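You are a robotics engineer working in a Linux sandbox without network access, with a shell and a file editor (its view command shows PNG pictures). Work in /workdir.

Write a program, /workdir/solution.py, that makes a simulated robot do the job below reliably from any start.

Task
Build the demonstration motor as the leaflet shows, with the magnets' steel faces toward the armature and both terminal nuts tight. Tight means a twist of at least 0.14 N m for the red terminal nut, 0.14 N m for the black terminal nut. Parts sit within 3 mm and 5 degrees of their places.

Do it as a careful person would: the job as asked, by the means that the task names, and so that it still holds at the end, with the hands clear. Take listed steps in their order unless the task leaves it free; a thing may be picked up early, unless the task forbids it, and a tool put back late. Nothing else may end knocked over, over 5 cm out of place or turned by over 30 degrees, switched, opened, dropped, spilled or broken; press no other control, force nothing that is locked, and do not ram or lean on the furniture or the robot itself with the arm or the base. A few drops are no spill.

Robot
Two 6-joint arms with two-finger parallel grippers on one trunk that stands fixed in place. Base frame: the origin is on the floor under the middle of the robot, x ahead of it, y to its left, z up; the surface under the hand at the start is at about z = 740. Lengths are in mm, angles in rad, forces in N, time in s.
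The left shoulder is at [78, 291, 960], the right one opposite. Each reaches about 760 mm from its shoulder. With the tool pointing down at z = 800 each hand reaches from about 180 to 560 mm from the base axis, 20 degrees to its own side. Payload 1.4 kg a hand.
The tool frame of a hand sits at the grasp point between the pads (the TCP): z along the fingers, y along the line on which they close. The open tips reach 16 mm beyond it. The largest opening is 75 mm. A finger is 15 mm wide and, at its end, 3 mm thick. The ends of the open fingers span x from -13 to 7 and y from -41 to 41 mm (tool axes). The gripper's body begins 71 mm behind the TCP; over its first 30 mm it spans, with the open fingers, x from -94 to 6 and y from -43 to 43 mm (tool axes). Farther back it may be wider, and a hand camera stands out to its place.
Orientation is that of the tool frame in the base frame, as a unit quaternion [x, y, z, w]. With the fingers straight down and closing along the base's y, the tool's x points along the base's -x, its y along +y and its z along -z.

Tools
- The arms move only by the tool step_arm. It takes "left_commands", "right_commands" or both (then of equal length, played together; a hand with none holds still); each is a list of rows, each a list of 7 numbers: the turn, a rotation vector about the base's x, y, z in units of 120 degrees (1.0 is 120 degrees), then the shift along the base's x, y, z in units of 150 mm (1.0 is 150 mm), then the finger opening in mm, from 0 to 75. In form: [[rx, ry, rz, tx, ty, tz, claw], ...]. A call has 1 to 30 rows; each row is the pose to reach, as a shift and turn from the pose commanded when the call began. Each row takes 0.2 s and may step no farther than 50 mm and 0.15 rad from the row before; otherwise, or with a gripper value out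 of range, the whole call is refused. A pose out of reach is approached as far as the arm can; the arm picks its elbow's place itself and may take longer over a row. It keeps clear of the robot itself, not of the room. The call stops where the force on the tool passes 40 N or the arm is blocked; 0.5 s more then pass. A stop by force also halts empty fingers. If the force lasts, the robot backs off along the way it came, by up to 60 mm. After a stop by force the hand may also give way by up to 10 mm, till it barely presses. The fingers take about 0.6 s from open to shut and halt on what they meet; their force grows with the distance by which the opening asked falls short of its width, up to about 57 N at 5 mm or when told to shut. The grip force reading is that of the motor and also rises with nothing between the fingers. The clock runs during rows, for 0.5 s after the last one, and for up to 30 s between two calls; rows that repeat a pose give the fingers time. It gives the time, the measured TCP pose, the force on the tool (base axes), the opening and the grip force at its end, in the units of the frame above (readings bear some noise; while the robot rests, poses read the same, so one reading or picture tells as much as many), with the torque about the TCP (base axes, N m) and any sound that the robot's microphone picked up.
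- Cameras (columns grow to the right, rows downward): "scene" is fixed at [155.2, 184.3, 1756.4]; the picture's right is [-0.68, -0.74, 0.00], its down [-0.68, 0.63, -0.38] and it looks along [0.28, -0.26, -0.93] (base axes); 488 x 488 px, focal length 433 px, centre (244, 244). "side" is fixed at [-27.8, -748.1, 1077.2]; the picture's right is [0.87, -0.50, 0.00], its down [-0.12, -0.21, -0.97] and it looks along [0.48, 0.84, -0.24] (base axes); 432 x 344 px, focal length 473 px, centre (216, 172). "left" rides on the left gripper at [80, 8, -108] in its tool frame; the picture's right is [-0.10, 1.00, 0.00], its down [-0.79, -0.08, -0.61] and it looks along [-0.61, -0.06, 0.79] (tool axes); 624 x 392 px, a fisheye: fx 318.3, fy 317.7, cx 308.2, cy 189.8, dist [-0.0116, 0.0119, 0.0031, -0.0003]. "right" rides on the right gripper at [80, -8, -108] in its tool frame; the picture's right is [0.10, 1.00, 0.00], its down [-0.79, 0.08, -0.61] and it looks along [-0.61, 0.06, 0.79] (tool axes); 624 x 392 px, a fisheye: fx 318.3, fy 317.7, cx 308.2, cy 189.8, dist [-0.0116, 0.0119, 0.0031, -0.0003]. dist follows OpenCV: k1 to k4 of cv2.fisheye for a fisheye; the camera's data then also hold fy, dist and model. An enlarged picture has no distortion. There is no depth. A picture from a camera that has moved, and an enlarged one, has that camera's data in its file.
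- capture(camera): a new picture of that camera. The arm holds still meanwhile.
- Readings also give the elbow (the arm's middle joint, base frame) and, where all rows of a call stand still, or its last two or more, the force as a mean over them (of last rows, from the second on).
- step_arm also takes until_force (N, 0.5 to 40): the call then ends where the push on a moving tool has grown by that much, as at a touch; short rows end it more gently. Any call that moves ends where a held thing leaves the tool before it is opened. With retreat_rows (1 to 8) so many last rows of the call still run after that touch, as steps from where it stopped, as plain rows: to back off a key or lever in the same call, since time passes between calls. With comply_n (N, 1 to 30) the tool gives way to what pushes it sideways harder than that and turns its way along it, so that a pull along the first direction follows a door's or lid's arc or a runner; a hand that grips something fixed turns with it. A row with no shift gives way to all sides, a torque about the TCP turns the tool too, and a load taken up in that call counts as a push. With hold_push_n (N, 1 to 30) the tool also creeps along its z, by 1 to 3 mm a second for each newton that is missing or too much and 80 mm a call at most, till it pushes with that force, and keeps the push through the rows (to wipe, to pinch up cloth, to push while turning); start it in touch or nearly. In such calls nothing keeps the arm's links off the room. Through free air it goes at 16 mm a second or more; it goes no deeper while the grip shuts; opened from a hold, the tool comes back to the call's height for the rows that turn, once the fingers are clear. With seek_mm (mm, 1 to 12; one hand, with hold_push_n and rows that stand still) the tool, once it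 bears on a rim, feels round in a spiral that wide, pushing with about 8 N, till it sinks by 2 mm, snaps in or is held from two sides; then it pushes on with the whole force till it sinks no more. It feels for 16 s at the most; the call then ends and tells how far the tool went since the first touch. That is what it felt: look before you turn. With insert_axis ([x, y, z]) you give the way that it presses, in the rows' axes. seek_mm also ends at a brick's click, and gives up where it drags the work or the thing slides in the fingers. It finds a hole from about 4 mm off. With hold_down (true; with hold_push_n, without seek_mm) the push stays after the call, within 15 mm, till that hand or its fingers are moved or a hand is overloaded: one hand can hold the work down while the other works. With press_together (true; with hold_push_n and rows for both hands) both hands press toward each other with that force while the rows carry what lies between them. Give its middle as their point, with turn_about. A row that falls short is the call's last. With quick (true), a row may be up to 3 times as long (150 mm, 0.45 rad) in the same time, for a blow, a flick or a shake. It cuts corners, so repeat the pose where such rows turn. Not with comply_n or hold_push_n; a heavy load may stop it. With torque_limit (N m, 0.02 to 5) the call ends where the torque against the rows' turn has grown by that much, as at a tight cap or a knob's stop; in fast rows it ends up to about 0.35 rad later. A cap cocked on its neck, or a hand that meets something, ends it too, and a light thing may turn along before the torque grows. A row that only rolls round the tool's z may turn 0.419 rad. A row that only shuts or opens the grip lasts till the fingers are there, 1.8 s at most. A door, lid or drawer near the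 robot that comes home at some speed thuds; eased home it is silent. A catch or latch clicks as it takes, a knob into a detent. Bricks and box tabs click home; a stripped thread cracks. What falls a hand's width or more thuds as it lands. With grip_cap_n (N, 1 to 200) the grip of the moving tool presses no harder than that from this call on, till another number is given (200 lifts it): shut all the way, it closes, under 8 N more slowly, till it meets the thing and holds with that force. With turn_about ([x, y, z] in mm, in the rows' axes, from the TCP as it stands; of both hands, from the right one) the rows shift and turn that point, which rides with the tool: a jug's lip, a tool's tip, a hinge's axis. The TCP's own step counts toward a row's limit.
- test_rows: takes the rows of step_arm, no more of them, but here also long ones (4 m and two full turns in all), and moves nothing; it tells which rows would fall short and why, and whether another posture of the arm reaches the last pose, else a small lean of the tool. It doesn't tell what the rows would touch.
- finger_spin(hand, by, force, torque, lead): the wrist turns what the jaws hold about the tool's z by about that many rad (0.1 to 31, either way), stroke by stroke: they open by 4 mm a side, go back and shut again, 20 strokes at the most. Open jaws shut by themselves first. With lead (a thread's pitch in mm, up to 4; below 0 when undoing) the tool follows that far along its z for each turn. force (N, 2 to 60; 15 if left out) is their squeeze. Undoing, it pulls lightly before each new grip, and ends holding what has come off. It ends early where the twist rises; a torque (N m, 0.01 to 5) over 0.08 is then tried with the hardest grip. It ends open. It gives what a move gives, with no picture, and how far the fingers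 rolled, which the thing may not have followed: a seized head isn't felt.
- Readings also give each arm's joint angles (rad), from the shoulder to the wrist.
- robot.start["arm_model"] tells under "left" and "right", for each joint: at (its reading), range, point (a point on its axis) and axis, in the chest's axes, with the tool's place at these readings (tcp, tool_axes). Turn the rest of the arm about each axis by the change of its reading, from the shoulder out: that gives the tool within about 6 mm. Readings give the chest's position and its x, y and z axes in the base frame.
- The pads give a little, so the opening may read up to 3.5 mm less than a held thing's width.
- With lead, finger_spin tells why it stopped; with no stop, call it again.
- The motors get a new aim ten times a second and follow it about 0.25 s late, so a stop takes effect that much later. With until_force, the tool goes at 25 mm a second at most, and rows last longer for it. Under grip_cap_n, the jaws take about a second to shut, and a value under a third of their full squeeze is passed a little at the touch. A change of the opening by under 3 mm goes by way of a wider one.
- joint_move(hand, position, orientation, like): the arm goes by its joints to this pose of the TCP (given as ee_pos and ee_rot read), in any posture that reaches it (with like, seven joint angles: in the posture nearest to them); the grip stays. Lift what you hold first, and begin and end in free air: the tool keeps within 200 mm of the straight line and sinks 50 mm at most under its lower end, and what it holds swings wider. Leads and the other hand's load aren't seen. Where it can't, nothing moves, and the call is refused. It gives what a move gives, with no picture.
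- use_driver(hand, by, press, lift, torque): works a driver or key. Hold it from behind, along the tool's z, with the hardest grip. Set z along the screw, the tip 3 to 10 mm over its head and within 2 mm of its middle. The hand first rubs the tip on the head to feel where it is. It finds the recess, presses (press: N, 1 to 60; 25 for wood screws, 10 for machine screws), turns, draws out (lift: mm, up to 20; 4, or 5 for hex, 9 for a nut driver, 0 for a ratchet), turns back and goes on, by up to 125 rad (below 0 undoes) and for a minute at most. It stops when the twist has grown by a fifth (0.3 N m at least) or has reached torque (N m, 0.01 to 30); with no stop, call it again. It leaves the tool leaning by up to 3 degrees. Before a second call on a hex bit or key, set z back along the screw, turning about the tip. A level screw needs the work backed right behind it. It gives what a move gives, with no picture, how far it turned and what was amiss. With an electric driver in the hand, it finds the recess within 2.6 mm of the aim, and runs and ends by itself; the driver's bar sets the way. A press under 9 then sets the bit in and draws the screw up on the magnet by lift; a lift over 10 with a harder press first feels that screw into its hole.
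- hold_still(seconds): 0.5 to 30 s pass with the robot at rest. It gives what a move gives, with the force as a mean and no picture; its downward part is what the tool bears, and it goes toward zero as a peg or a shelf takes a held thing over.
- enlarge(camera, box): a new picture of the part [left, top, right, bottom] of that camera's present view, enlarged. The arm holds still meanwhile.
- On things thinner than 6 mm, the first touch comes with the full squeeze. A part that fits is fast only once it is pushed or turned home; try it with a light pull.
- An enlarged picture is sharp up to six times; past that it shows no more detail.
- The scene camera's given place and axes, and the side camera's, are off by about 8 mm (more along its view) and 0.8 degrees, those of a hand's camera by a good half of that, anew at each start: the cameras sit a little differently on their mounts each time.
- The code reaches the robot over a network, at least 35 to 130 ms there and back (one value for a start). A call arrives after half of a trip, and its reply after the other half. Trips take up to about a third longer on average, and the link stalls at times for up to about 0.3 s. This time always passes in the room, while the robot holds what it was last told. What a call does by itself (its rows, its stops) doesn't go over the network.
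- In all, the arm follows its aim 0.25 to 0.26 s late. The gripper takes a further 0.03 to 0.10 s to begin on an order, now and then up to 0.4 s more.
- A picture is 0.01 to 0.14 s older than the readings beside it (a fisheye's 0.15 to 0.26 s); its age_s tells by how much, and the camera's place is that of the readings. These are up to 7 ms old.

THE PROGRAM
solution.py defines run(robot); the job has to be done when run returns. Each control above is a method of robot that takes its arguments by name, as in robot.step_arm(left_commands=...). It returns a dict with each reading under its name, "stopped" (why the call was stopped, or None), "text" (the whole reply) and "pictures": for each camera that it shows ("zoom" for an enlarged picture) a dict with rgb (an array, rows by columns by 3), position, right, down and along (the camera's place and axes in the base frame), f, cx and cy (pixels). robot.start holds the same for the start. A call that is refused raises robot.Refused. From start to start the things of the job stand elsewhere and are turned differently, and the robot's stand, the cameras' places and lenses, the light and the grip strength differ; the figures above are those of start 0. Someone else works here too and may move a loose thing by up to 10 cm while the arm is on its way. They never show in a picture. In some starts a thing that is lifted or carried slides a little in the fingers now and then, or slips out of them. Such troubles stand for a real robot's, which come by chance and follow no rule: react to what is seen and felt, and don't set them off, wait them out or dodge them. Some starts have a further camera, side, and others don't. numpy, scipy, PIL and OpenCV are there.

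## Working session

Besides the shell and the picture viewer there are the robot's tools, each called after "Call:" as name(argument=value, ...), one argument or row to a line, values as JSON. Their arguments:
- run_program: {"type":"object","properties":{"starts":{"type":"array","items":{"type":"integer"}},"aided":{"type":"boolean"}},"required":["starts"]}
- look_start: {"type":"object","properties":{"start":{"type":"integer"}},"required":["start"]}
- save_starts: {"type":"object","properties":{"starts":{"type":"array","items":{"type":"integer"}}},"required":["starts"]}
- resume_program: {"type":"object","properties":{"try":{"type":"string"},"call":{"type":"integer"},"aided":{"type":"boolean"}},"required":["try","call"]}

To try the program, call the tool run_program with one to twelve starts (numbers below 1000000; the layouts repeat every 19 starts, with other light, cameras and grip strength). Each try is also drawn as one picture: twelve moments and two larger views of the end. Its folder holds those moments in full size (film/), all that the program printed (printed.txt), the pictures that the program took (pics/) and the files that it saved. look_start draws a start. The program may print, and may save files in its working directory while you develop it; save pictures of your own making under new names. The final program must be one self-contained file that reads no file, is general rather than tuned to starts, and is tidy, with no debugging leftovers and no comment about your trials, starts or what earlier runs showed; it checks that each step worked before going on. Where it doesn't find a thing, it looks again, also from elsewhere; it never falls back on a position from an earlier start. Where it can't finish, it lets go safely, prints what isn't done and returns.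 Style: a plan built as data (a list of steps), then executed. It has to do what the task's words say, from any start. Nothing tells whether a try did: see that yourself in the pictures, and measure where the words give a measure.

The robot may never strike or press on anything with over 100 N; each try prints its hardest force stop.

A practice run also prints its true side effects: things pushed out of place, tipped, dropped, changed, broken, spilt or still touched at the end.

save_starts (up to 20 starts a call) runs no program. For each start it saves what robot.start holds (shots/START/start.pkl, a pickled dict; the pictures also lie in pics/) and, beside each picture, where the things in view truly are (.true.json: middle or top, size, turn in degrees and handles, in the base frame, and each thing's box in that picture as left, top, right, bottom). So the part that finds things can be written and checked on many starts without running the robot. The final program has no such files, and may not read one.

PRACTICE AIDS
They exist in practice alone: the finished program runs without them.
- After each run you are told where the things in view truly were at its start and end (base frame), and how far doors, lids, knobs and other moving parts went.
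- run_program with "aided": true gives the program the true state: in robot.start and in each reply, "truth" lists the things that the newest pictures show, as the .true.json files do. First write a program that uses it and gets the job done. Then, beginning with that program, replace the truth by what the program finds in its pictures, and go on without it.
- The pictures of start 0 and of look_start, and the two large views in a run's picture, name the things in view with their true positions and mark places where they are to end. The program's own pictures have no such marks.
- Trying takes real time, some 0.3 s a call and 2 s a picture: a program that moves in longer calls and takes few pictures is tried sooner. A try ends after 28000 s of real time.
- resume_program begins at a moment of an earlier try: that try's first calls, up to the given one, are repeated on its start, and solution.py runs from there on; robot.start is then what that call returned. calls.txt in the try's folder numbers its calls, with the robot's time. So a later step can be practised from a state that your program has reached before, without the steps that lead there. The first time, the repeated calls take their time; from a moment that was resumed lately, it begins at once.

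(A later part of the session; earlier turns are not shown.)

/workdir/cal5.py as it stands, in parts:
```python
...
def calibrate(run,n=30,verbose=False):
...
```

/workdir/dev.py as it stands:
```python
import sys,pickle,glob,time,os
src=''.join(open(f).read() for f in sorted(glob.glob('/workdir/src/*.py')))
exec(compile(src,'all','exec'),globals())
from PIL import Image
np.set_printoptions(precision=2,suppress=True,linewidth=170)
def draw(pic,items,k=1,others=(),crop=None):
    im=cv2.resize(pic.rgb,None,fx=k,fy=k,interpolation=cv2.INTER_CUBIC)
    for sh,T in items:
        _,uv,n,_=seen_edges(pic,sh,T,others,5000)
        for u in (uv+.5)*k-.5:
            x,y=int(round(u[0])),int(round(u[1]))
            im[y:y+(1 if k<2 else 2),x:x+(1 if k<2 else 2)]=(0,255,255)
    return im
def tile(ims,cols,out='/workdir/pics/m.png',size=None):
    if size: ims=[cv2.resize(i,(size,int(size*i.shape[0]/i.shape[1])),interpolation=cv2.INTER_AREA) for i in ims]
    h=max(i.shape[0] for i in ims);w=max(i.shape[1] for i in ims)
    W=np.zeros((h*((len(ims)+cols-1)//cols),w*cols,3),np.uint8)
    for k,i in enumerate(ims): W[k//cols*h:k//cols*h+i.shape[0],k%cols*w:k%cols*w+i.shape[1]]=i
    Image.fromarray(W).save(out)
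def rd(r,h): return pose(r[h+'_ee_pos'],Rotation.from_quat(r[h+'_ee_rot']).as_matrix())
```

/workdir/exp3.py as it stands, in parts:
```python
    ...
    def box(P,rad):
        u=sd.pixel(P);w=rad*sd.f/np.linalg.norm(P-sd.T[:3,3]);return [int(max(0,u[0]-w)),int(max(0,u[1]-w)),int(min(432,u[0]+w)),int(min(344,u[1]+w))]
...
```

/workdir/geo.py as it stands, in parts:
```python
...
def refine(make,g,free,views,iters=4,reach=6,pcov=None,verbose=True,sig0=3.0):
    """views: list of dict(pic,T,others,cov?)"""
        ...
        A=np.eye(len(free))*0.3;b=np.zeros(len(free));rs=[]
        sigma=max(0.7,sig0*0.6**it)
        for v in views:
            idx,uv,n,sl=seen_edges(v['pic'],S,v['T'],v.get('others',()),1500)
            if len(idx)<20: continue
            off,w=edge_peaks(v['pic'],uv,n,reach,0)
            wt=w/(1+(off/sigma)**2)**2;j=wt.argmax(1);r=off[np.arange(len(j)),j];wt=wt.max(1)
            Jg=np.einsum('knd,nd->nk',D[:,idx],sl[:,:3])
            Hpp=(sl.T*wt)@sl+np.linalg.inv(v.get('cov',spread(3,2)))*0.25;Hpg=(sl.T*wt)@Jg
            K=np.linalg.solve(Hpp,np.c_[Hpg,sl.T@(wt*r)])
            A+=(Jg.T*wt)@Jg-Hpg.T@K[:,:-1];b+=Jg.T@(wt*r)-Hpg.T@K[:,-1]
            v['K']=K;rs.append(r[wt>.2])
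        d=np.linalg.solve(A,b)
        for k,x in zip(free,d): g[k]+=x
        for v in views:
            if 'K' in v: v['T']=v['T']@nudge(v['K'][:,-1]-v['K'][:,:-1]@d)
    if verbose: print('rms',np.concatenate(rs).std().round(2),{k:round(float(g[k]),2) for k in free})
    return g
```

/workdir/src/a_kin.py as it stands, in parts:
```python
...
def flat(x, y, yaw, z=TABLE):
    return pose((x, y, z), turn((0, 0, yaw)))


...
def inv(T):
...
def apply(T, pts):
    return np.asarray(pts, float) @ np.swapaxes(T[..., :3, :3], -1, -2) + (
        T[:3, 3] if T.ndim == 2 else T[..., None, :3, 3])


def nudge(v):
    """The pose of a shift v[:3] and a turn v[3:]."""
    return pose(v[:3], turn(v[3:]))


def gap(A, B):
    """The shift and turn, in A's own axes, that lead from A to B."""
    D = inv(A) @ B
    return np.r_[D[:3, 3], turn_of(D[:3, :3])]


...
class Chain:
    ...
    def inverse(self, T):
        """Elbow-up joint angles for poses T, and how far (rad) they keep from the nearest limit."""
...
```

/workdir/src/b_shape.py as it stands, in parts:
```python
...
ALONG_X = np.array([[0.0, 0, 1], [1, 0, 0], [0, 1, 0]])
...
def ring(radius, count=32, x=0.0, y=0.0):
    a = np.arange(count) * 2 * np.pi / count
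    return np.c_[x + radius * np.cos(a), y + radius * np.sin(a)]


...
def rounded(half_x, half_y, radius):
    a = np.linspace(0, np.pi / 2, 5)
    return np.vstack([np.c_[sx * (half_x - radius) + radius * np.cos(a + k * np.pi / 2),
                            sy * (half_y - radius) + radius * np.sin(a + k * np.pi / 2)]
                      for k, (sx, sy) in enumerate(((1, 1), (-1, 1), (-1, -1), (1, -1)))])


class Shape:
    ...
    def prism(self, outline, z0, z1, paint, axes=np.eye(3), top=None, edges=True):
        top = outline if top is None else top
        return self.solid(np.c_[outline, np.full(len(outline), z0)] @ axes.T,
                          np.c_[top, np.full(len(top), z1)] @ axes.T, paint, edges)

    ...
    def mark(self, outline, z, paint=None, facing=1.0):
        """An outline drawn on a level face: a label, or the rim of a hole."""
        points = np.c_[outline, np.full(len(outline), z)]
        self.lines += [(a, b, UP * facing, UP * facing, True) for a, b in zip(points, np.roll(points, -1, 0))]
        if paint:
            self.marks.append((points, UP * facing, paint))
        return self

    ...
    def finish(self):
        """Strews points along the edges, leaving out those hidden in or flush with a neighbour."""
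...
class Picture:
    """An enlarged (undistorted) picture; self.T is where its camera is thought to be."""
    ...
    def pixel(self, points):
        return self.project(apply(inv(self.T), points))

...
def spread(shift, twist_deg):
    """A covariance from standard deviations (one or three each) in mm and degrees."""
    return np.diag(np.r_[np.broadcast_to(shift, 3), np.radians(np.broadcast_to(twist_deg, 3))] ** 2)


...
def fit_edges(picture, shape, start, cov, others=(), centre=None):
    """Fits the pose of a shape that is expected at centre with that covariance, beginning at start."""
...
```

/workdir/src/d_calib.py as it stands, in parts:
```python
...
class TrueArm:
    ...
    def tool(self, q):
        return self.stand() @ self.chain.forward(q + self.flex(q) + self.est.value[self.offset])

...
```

View /workdir/pics/m.png

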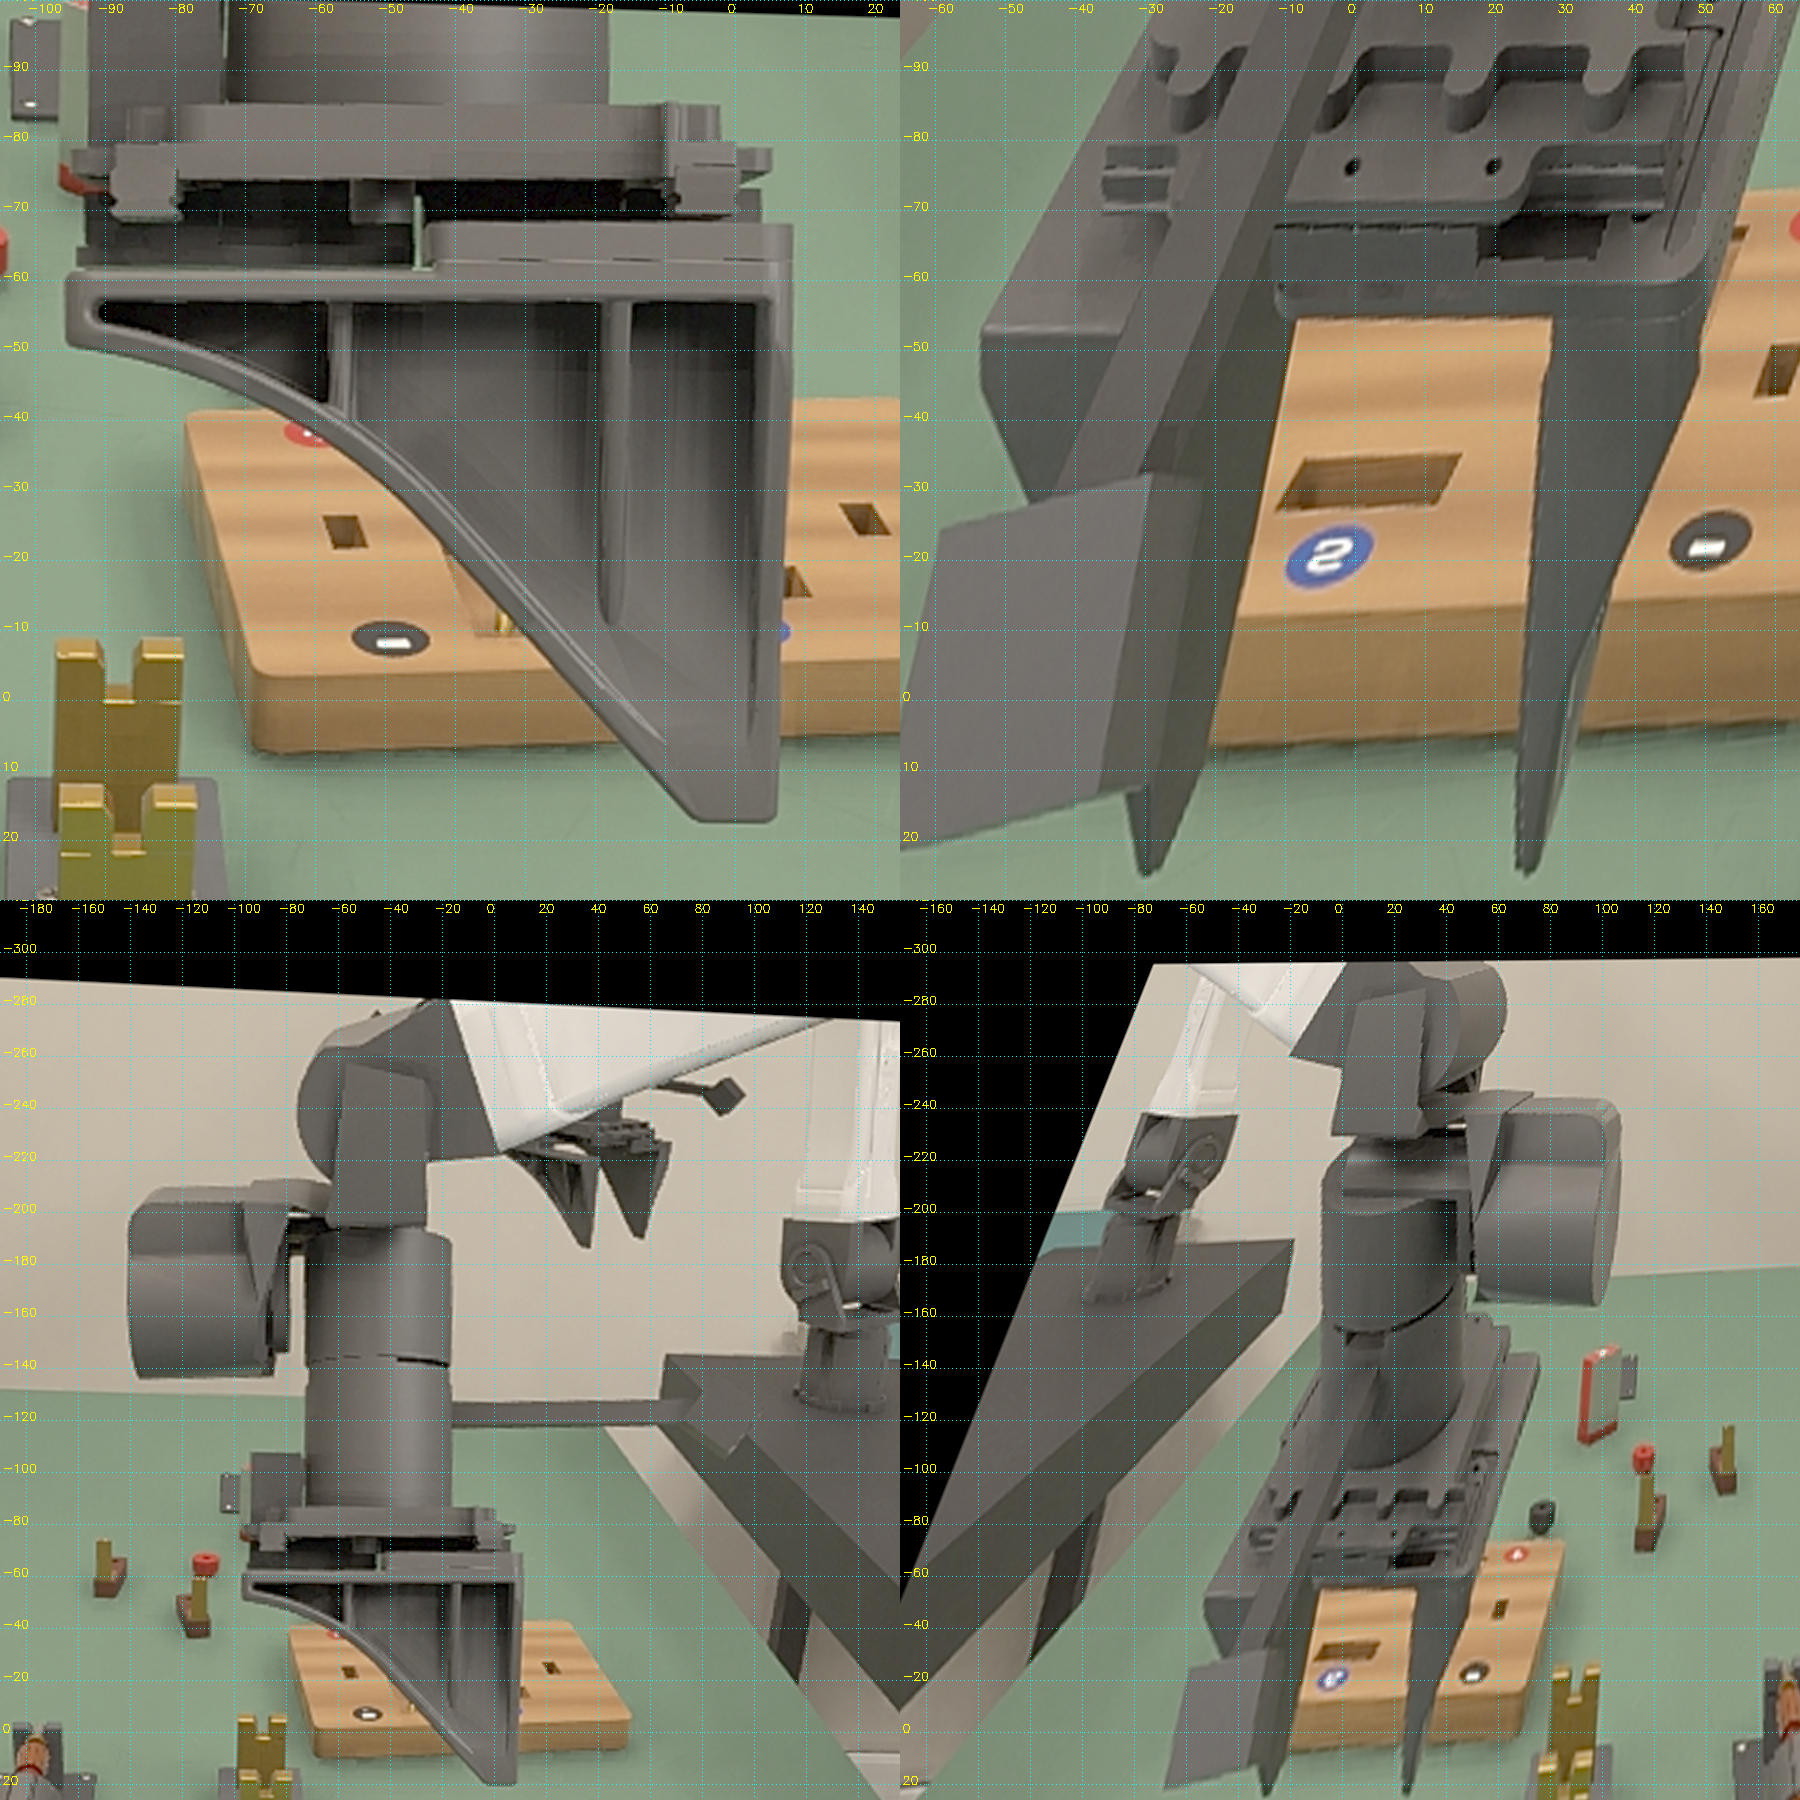

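```bash
cd /workdir
cat > parts1.py <<'EOF'
from geo import *
from cal5 import calibrate
est,arms=calibrate('004_start7')
am,things,log=pickle.load(open('runs/005_start7/log.pkl','rb'))
def P(i):
    e=log[i];p=Picture(e['pic']);a=arms[e['cam']]
    p.T=a.tool(a.chain.inverse(rd(e['read'],e['cam']))[0])@est.value[a.mount];return p
def post(g):
    s=Shape();w=g['w']
    s.box(-g['t'],g['t'],-w,w,g['th'],g['nz'],'brass').box(-g['t'],g['t'],-9,9,0,g['th'],'brass')
    for k in (1,-1):
        o=np.array([[g['nw'],g['nz']],[w,g['nz']],[w,54],[g['nt'],54],[g['nw'],g['cz']]])*[k,1]
        s.prism(o,-g['t'],g['t'],'brass',ALONG_X)
    return s.finish()
def magnet(g):
    s=Shape()
    s.box(-18,18,g['py'],g['by'],g['fz'],60,'red').box(-18,18,-8,8,0,g['fz'],'red').box(-g['pw'],g['pw'],g['p0'],g['py'],g['fz'],g['pz'],'steel')
    return s.finish()
def holder(g):
    s=Shape()
    s.prism(rounded(8,23,g['rc']),0,g['h'],'brown').mark(ring(g['hr'],24,0,g['hy']),g['h'])
    s.box(-g['lw'],g['lw'],g['l0'],g['l1'],g['h'],44,'copper').box(-g['lw'],g['lw'],g['l1'],g['f1'],g['h'],g['h']+g['ft'],'copper')
    return s.finish()
def nut(g):
    s=Shape()
    s.prism(ring(g['r'],32),g['kz'],14,'black').prism(ring(g['cr'],32),0,g['kz'],'black').mark(ring(g['hr'],24),14)
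    return s.finish()
def arm(g):
    s=Shape()
    def rod(r,a,b,p,r2=None): s.prism(ring(r,24),a,b,p,ALONG_X,None if r2 is None else ring(r2,24))
    rod(g['sr'],-78,78,'steel');rod(g['cr'],g['c0'],g['c1'],'iron');rod(g['mr'],g['m0'],g['m1'],'copper');rod(g['vr'],g['c1'],g['m0'],'brown')
    rod(g['kr'],g['k0'],g['k1'],'brass');rod(g['kr'],-g['k1'],-g['k0'],'brass')
    return s.finish()
def rack(g):
    return Shape().prism(rounded(g['x'],g['y'],g['rc']),0,g['h'],'black').finish()
def cradle(g):
    s=Shape().prism(rounded(g['x'],g['y'],2),0,g['h'],'black')
    for k in (1,-1):
        s.box(k*g['px']-g['pt'],k*g['px']+g['pt'],-g['pw'],g['pw'],g['h'],g['nz'],'black')
        for j in (1,-1): s.box(k*g['px']-g['pt'],k*g['px']+g['pt'],*sorted([j*g['pw'],j*g['nw']]),g['nz'],g['ph'],'black')
    return s.finish()
def plate(g):
    s=Shape().prism(rounded(g['x'],g['y'],2),0,g['h'],'black')
    for k in (1,-1): s.prism(ring(2,16,k*g['px']),g['h'],g['ph'],'black')
    return s.finish()
def T0(name,k=0,z=740,dy=0):
    t=[t for t in things if t['name']==name][k];return flat(*t['centre'][:2],np.radians(t['yaw']+dy),z)
RK=rack(dict(x=50,y=22,h=16,rc=3));TR=flat(520,150,-np.pi/2)
jobs=dict(
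 rack=(rack,dict(x=50,y=22,h=16,rc=3),[],TR,range(0,9),()),
 post=(post,dict(w=13,t=4,th=12,nz=44,nw=3.2,nt=4.5,cz=50),['th','w','t'],T0('bearing post',0,744),range(0,9),[(RK,TR,0)]),
 magnet=(magnet,dict(py=-6.5,by=8,fz=10,pw=18,p0=-8,pz=60),[],T0('red field magnet'),range(15,21),()),
 holder=(holder,dict(rc=2,h=14,hr=3,hy=14,lw=6,l0=-23,l1=-22,f1=-6,ft=1),[],T0('brush holder',1),range(24,31),()),
 nut=(nut,dict(r=9.8,kz=4,cr=7,hr=2.7),['r'],T0('black terminal nut'),range(31,36),()),
 arm=(arm,dict(sr=2.5,cr=19.5,c0=-37,c1=-7,mr=8,m0=22,m1=46,vr=6,kr=5,k0=55,k1=59),[],T0('armature',0,774),range(9,15),()),
 cradle=(cradle,dict(x=85,y=30,h=4,px=64,pt=4,pw=14,nw=4,nz=31,ph=42),[],T0('armature',0,740),range(9,15),()),
)
ims=[]
for n in (sys.argv[1:] or jobs):
    mk,g,fixed,T,idx,oth=jobs[n]
    views=[]
    for i in idx:
        p=P(i);f=fit_edges(p,mk(g),T,spread((1,1,.5),(.2,.2,.6)),oth);views.append(dict(pic=p,T=T,others=oth,cov=spread(.3,.1)))
    g=refine(mk,g,[k for k in g if k not in fixed],views,iters=5,reach=22,sig0=25,verbose=False)
    g=refine(mk,g,[k for k in g if k not in fixed],views,iters=6,reach=6)
    S=mk(g)
    fs=[fit_edges(v['pic'],S,v['T'],spread((1,1,.5),(.2,.2,.6)),oth) for v in views]
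    print(n,np.array([f.share for f in fs]),np.mean([gap(T,f.T) for f in fs],0)*[1,1,1,57,57,57])
    for k in (2,4):
        v=views[k];im=draw(v['pic'],[(S,v['T'])],others=oth);u=v['pic'].pixel(apply(v['T'],S.corners));c=(u.min(0)+u.max(0))/2;w=(u.max(0)-u.min(0)).max()*.6
        ims.append(cv2.resize(cv2.getRectSubPix(im,(int(2*w),int(2*w)),tuple(c)),(480,480)))
tile(ims,4)
EOF
python3 parts1.py
```

```text
rms 0.18 {'x': 49.86, 'y': 22.46, 'h': 15.6, 'rc': 3.28}
rack [0.67 0.72 0.65 0.63 0.81 0.74 0.72 0.71 0.66] [-2.1  -0.87 -1.46  1.09  0.31  0.48]
rms 0.28 {'nz': 43.51, 'nw': 2.82, 'nt': 4.95, 'cz': 51.04}
post [0.67 0.7  0.73 0.76 0.82 0.75 0.78 0.71 0.84] [-1.8  -0.25 -3.57  0.02 -0.02  0.77]
rms 0.28 {'py': -7.91, 'by': 6.55, 'fz': 8.65, 'pw': 18.02, 'p0': -7.9, 'pz': 59.92}
magnet [0.66 0.84 0.85 0.77 0.75 0.69] [ 3.27  3.63 -4.78  0.13 -0.11 -0.05]
rms 0.25 {'rc': 2.25, 'h': 12.46, 'hr': 6.19, 'hy': 11.1, 'lw': 7.06, 'l0': -22.92, 'l1': -22.92, 'f1': -11.17, 'ft': 0.03}
holder [0.67 0.51 0.4  0.55 0.52 0.53 0.49] [ 0.67  0.74  1.39 -0.27 -0.21  0.75]
rms 0.27 {'kz': 3.96, 'cr': 6.56, 'hr': 2.86}
nut [0.7  0.71 0.61 0.54 0.74] [-1.17  0.29 -1.36 -0.29 -0.38  0.04]
rms 0.34 {'sr': 1.05, 'cr': 19.83, 'c0': -39.27, 'c1': -8.41, 'mr': 7.62, 'm0': 21.9, 'm1': 44.32, 'vr': 4.76, 'kr': 4.49, 'k0': 58.16, 'k1': 59.03}
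arm [0.65 0.54 0.65 0.69 0.58 0.68] [-1.23  1.28 -2.84 -0.18 -0.24  0.11]
rms 0.21 {'x': 80.99, 'y': 30.42, 'h': 0.01, 'px': 64.58, 'pt': 3.9, 'pw': 13.12, 'nw': 1.73, 'nz': 31.65, 'ph': 39.37}
cradle [0.79 0.66 0.7  0.8  0.62 0.73] [-2.65  0.19  0.09  1.    0.59  0.6 ]
```

View /workdir/pics/m.png

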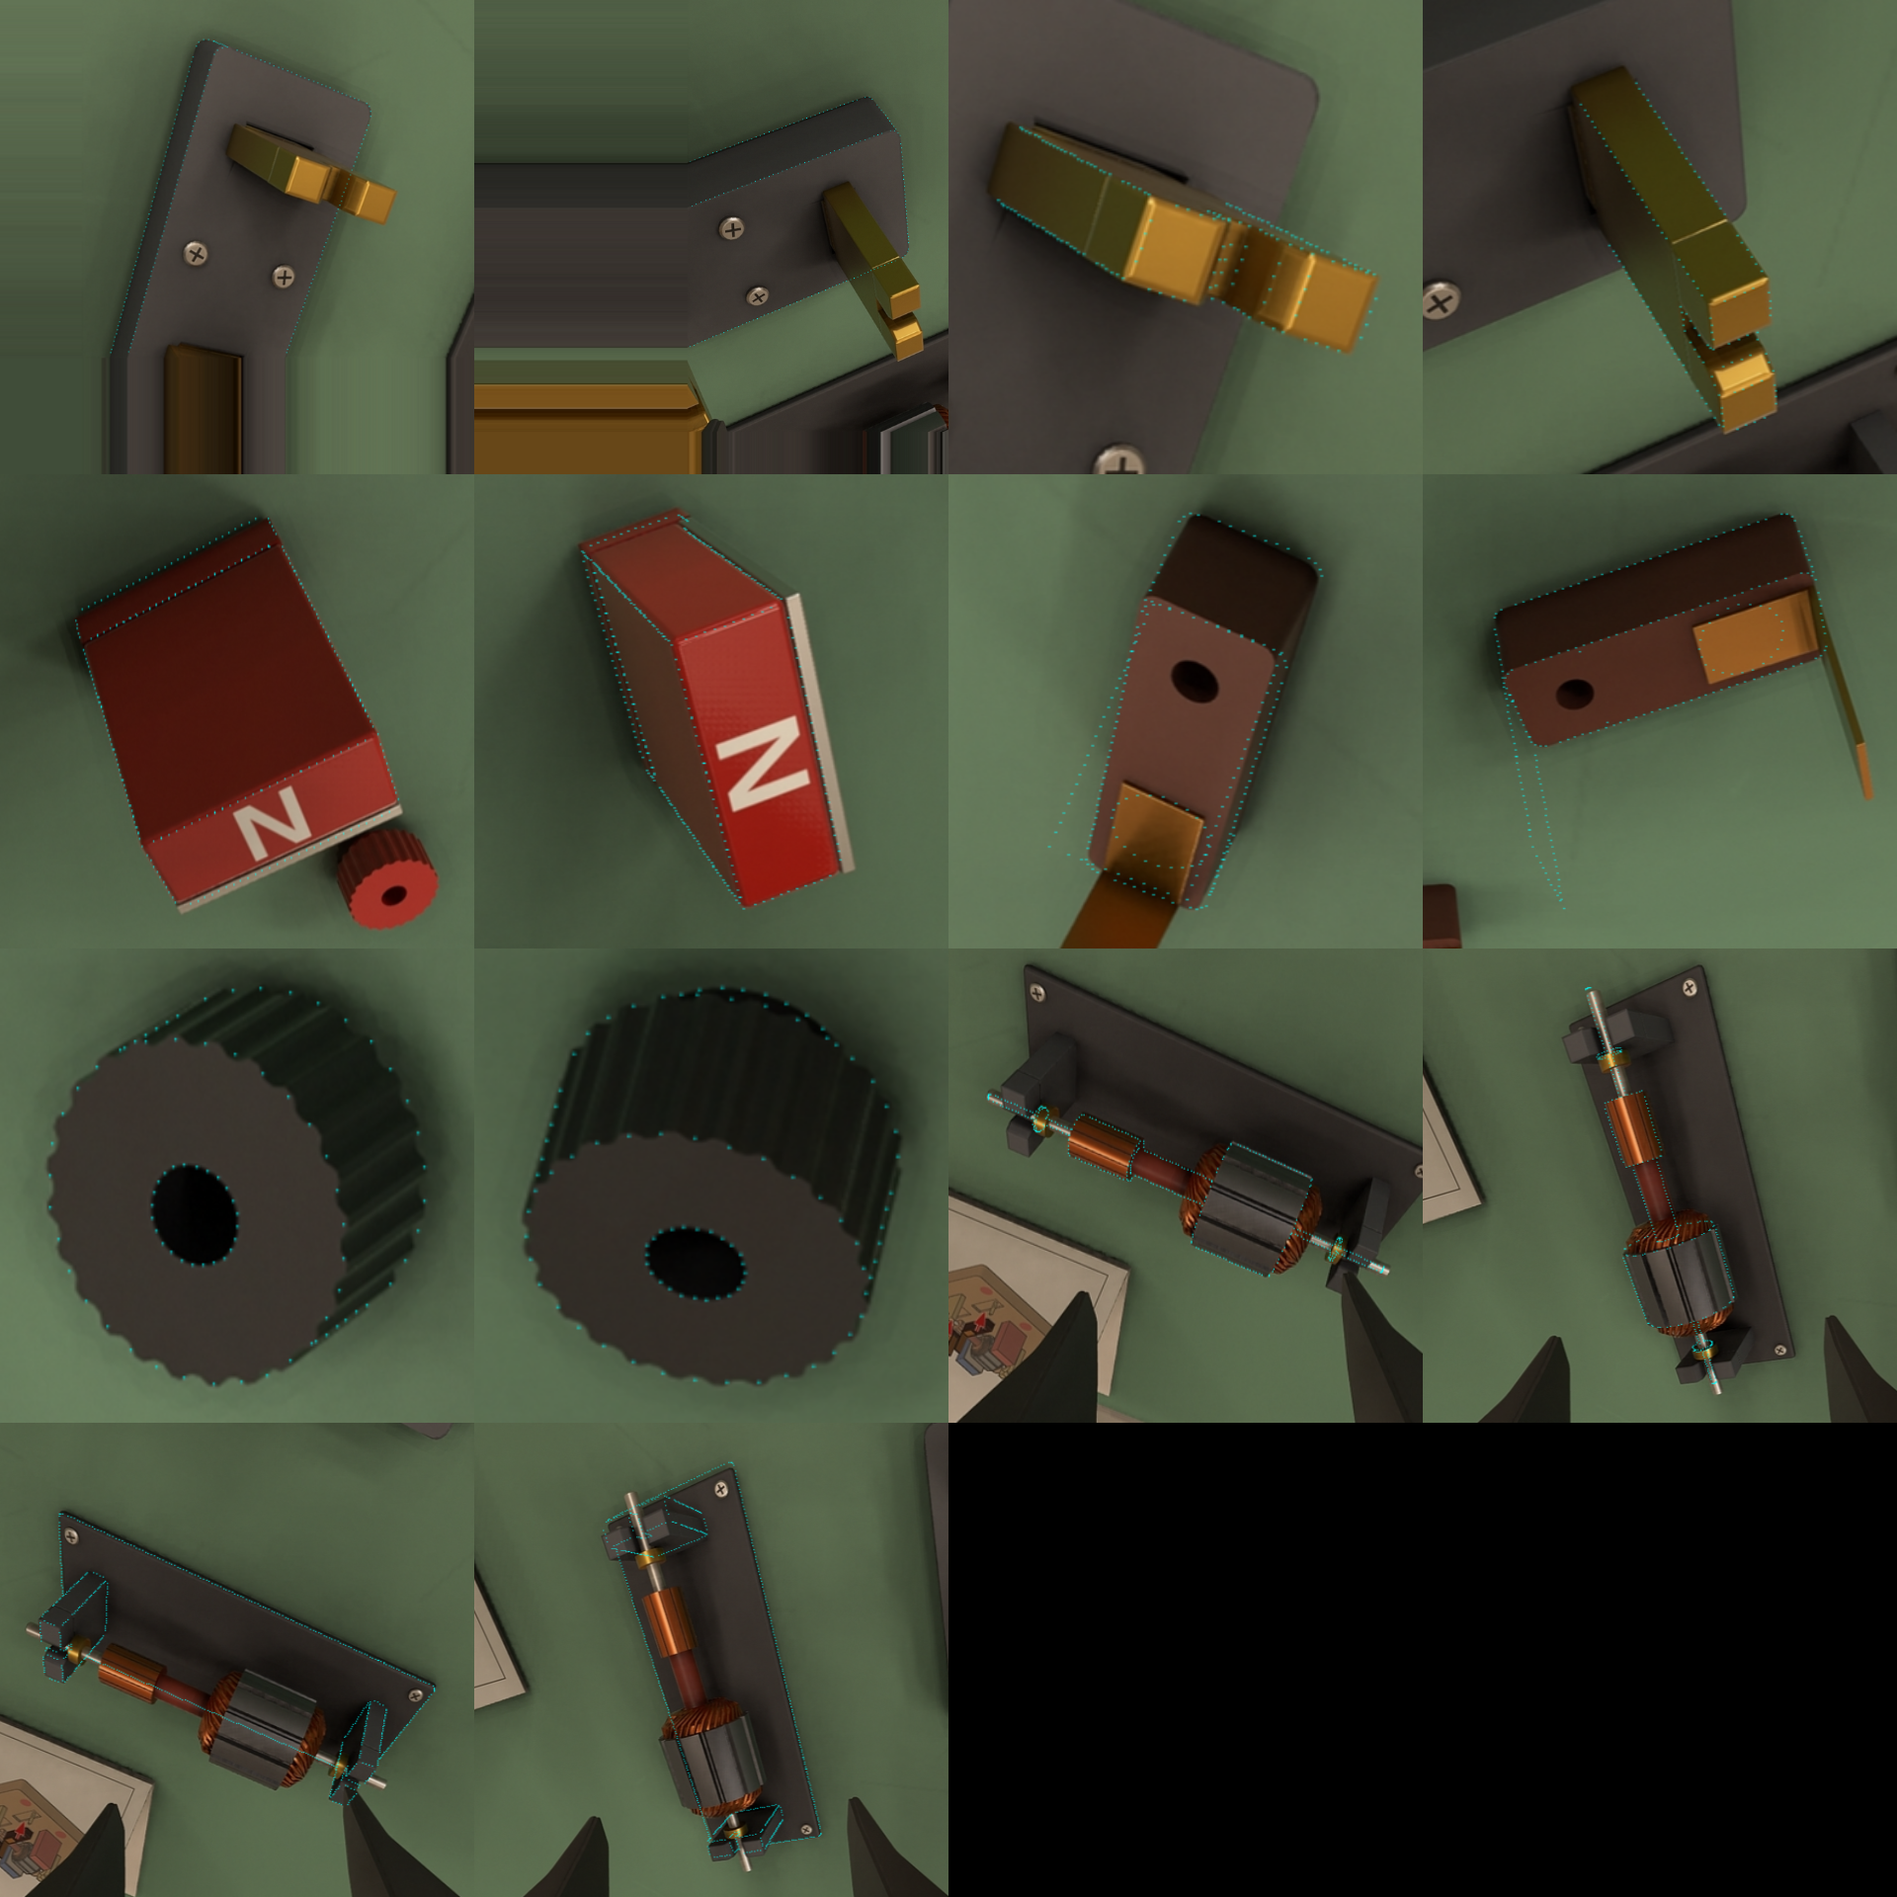

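```bash
cd /workdir; python3 - <<'EOF'
s=open('geo.py').read()
s=s.replace("Hpp=(sl.T*wt)@sl+np.linalg.inv(v.get('cov',spread(3,2)))*0.25;","Pi=np.linalg.inv(v.get('cov',spread(3,2)))*v.get('k',0.25);Hpp=(sl.T*wt)@sl+Pi;")
s=s.replace("sl.T@(wt*r)])","sl.T@(wt*r)-(Pi@gap(v['anchor'],v['T']) if 'anchor' in v else 0)])")
open('geo.py','w').write(s)
s=open('parts1.py').read()
s=s.replace("""s.box(-18,18,g['py'],g['by'],g['fz'],60,'red').box(-18,18,-8,8,0,g['fz'],'red').box(-g['pw'],g['pw'],g['p0'],g['py'],g['fz'],g['pz'],'steel')""",
"""s.box(-g['w'],g['w'],g['by'],g['py'],g['fz'],g['h'],'red').box(-g['fw'],g['fw'],-g['ft'],g['ft'],0,g['fz'],'red').box(-g['pw'],g['pw'],g['py'],g['p1'],g['p0'],g['pz'],'steel')""")
s=s.replace("dict(py=-6.5,by=8,fz=10,pw=18,p0=-8,pz=60)","dict(w=17.9,fw=18,ft=8,h=59.9,py=6.5,by=-7.9,fz=10,pw=17.5,p1=8,p0=11,pz=60)")
s=s.replace("""g['l1'],g['f1'],g['h'],g['h']+g['ft']""","""g['f1'],g['l0'],g['h'],g['h']+g['ft']""").replace("g['h'],44,'copper'","g['h'],g['lh'],'copper'").replace("rounded(8,23,g['rc'])","rounded(g['x'],g['y'],g['rc'])")
s=s.replace("dict(rc=2,h=14,hr=3,hy=14,lw=6,l0=-23,l1=-22,f1=-6,ft=1)","dict(x=8,y=23,lh=44,rc=2,h=13,hr=2.9,hy=-14,lw=6,l0=22,l1=23,f1=5,ft=.6)")
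s=s.replace("rod(g['kr'],g['k0']","rod(g['wr'],g['c1'],g['w1'],'copper',g['wq']);rod(g['wq'],g['w0'],g['c0'],'copper',g['wr']);rod(g['kr'],g['k0']").replace("rod(g['vr'],g['c1']","rod(g['vr'],g['w1']").replace("rod(g['sr'],-78,78","rod(g['sr'],-g['L'],g['L']")
s=s.replace("dict(sr=2.5,cr=19.5,c0=-37,c1=-7,mr=8,m0=22,m1=46,vr=6,kr=5,k0=55,k1=59),[]","dict(L=78,sr=2.5,cr=20,c0=-37,c1=-7,mr=8,m0=22,m1=45,vr=5,kr=5,k0=55,k1=59,wr=18.5,wq=12,w1=1,w0=-45),['sr']")
s=s.replace("[w,54],[g['nt'],54]","[w,g['h']],[g['nt'],g['h']]").replace("dict(w=13,t=4,th=12,nz=44,nw=3.2,nt=4.5,cz=50),['th','w','t']","dict(w=13,t=4,h=54,th=12.1,nz=43.5,nw=2.9,nt=4.9,cz=51),['h']")
s=s.replace("dict(x=85,y=30,h=4,px=64,pt=4,pw=14,nw=4,nz=31,ph=42)","dict(x=82,y=30,h=3,px=64,pt=4,pw=13,nw=3,nz=31,ph=42)").replace("dict(x=50,y=22,h=16,rc=3),[]","dict(x=50,y=22.5,h=16,rc=3),[]")
s=s.replace("RK=rack(dict(x=50,y=22,h=16,rc=3))","RK=rack(dict(x=50,y=22,h=13,rc=3))")
a=s.index("    mk,g,fixed,T,idx,oth=jobs[n]");b=s.index("    S=mk(g)")
s=s[:a]+'''    mk0,g,fixed,T,idx,oth=jobs[n]
    def mk(g):
        S=mk0(g);M=nudge(np.array([g['tx'],g['ty'],g['tz'],0,0,g['rz']/57.3]));S.p=apply(M,S.p)
        S.solids=[(nn@M[:3,:3].T,o+nn@M[:3,:3].T@M[:3,3],c,pt) for nn,o,c,pt in S.solids];return S
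    g=dict(g,tx=0,ty=0,tz=0,rz=0)
    pics=[P(i) for i in idx]
    fs=[fit_edges(p,mk(g),T,spread((2,2,1),(.2,.2,.6)),oth) for p in pics]
    T=T@nudge(np.median([gap(T,f.T) for f in fs],0)*[1,1,0,0,0,1])
    views=[dict(pic=p,T=f.T,anchor=T,others=oth,cov=spread(.5,.1),k=1) for p,f in zip(pics,fs)]
    g=refine(mk,g,[k for k in g if k not in fixed],views,iters=6,reach=12,sig0=7,verbose=False)
    g=refine(mk,g,[k for k in g if k not in fixed],views,iters=8,reach=6)
'''+s[b:]
s=s.replace("for k in (2,4):","for k in ((0,2,3,4) if n in ('magnet','arm') else (2,4) if n in('holder','post') else ()):")
open('parts1.py','w').write(s)
EOF
python3 parts1.py
```

```text
rms 0.18 {'x': 50.38, 'y': 22.74, 'h': 15.83, 'rc': 3.27, 'tx': 0.2, 'ty': 0.43, 'tz': -2.96, 'rz': 0.05}
rack [0.63 0.72 0.64 0.74 0.81 0.74 0.73 0.7  0.73] [ 0.04  0.01 -0.09  0.01 -0.01 -0.01]
rms 0.28 {'w': 12.94, 't': 3.93, 'th': 11.82, 'nz': 43.2, 'nw': 2.83, 'nt': 4.81, 'cz': 51.06, 'tx': -0.16, 'ty': 0.04, 'tz': -1.96, 'rz': 0.13}
post [0.65 0.76 0.72 0.73 0.84 0.8  0.78 0.73 0.82] [-0.02 -0.02  0.02  0.02  0.04  0.04]
rms 0.24 {'w': 17.75, 'fw': 17.69, 'ft': 7.98, 'h': 59.72, 'py': 6.19, 'by': -8.03, 'fz': 8.84, 'pw': 17.78, 'p1': 7.88, 'p0': 8.22, 'pz': 59.78, 'tx': 0.55, 'ty': -0.05, 'tz': -2.26, 'rz': -0.2}
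magnet [0.91 0.76 0.88 0.81 0.77 0.68] [ 0.05  0.04 -0.07 -0.03 -0.09 -0.06]
rms 0.17 {'x': 8.01, 'y': 23.2, 'lh': 44.03, 'rc': 2.07, 'h': 13.05, 'hr': 2.86, 'hy': -14.19, 'lw': 5.44, 'l0': 22.1, 'l1': 23.18, 'f1': 5.29, 'ft': 0.7, 'tx': 0.37, 'ty': -0.11, 'tz': -2.18, 'rz': 0.0}
holder [0.9  0.86 0.88 0.86 0.87 0.92 0.82] [ 0.01 -0.04 -0.03 -0.09  0.03 -0.01]
rms 0.32 {'kz': 3.66, 'cr': 6.64, 'hr': 2.87, 'tx': -0.83, 'ty': 0.28, 'tz': -2.17, 'rz': 1.37}
nut [0.78 0.65 0.61 0.49 0.67] [ 0.07 -0.01  0.12  0.03 -0.01  0.02]
rms 0.29 {'L': 78.13, 'cr': 20.06, 'c0': -37.05, 'c1': -6.93, 'mr': 8.0, 'm0': 23.1, 'm1': 45.19, 'vr': 4.92, 'kr': 5.38, 'k0': 55.0, 'k1': 59.0, 'wr': 20.12, 'wq': 12.55, 'w1': 1.0, 'w0': -45.02, 'tx': -0.4, 'ty': 0.34, 'tz': -1.98, 'rz': 0.11}
arm [0.68 0.71 0.78 0.77 0.72 0.7 ] [-0.01 -0.04  0.02  0.01  0.1   0.03]
rms 0.24 {'x': 80.34, 'y': 30.09, 'h': 2.44, 'px': 64.21, 'pt': 3.9, 'pw': 13.03, 'nw': 2.82, 'nz': 31.61, 'ph': 41.55, 'tx': -0.5, 'ty': 0.49, 'tz': -1.35, 'rz': 0.07}
cradle [0.73 0.75 0.71 0.81 0.8  0.71] [ 0.01 -0.01 -0.   -0.    0.04  0.  ]
```

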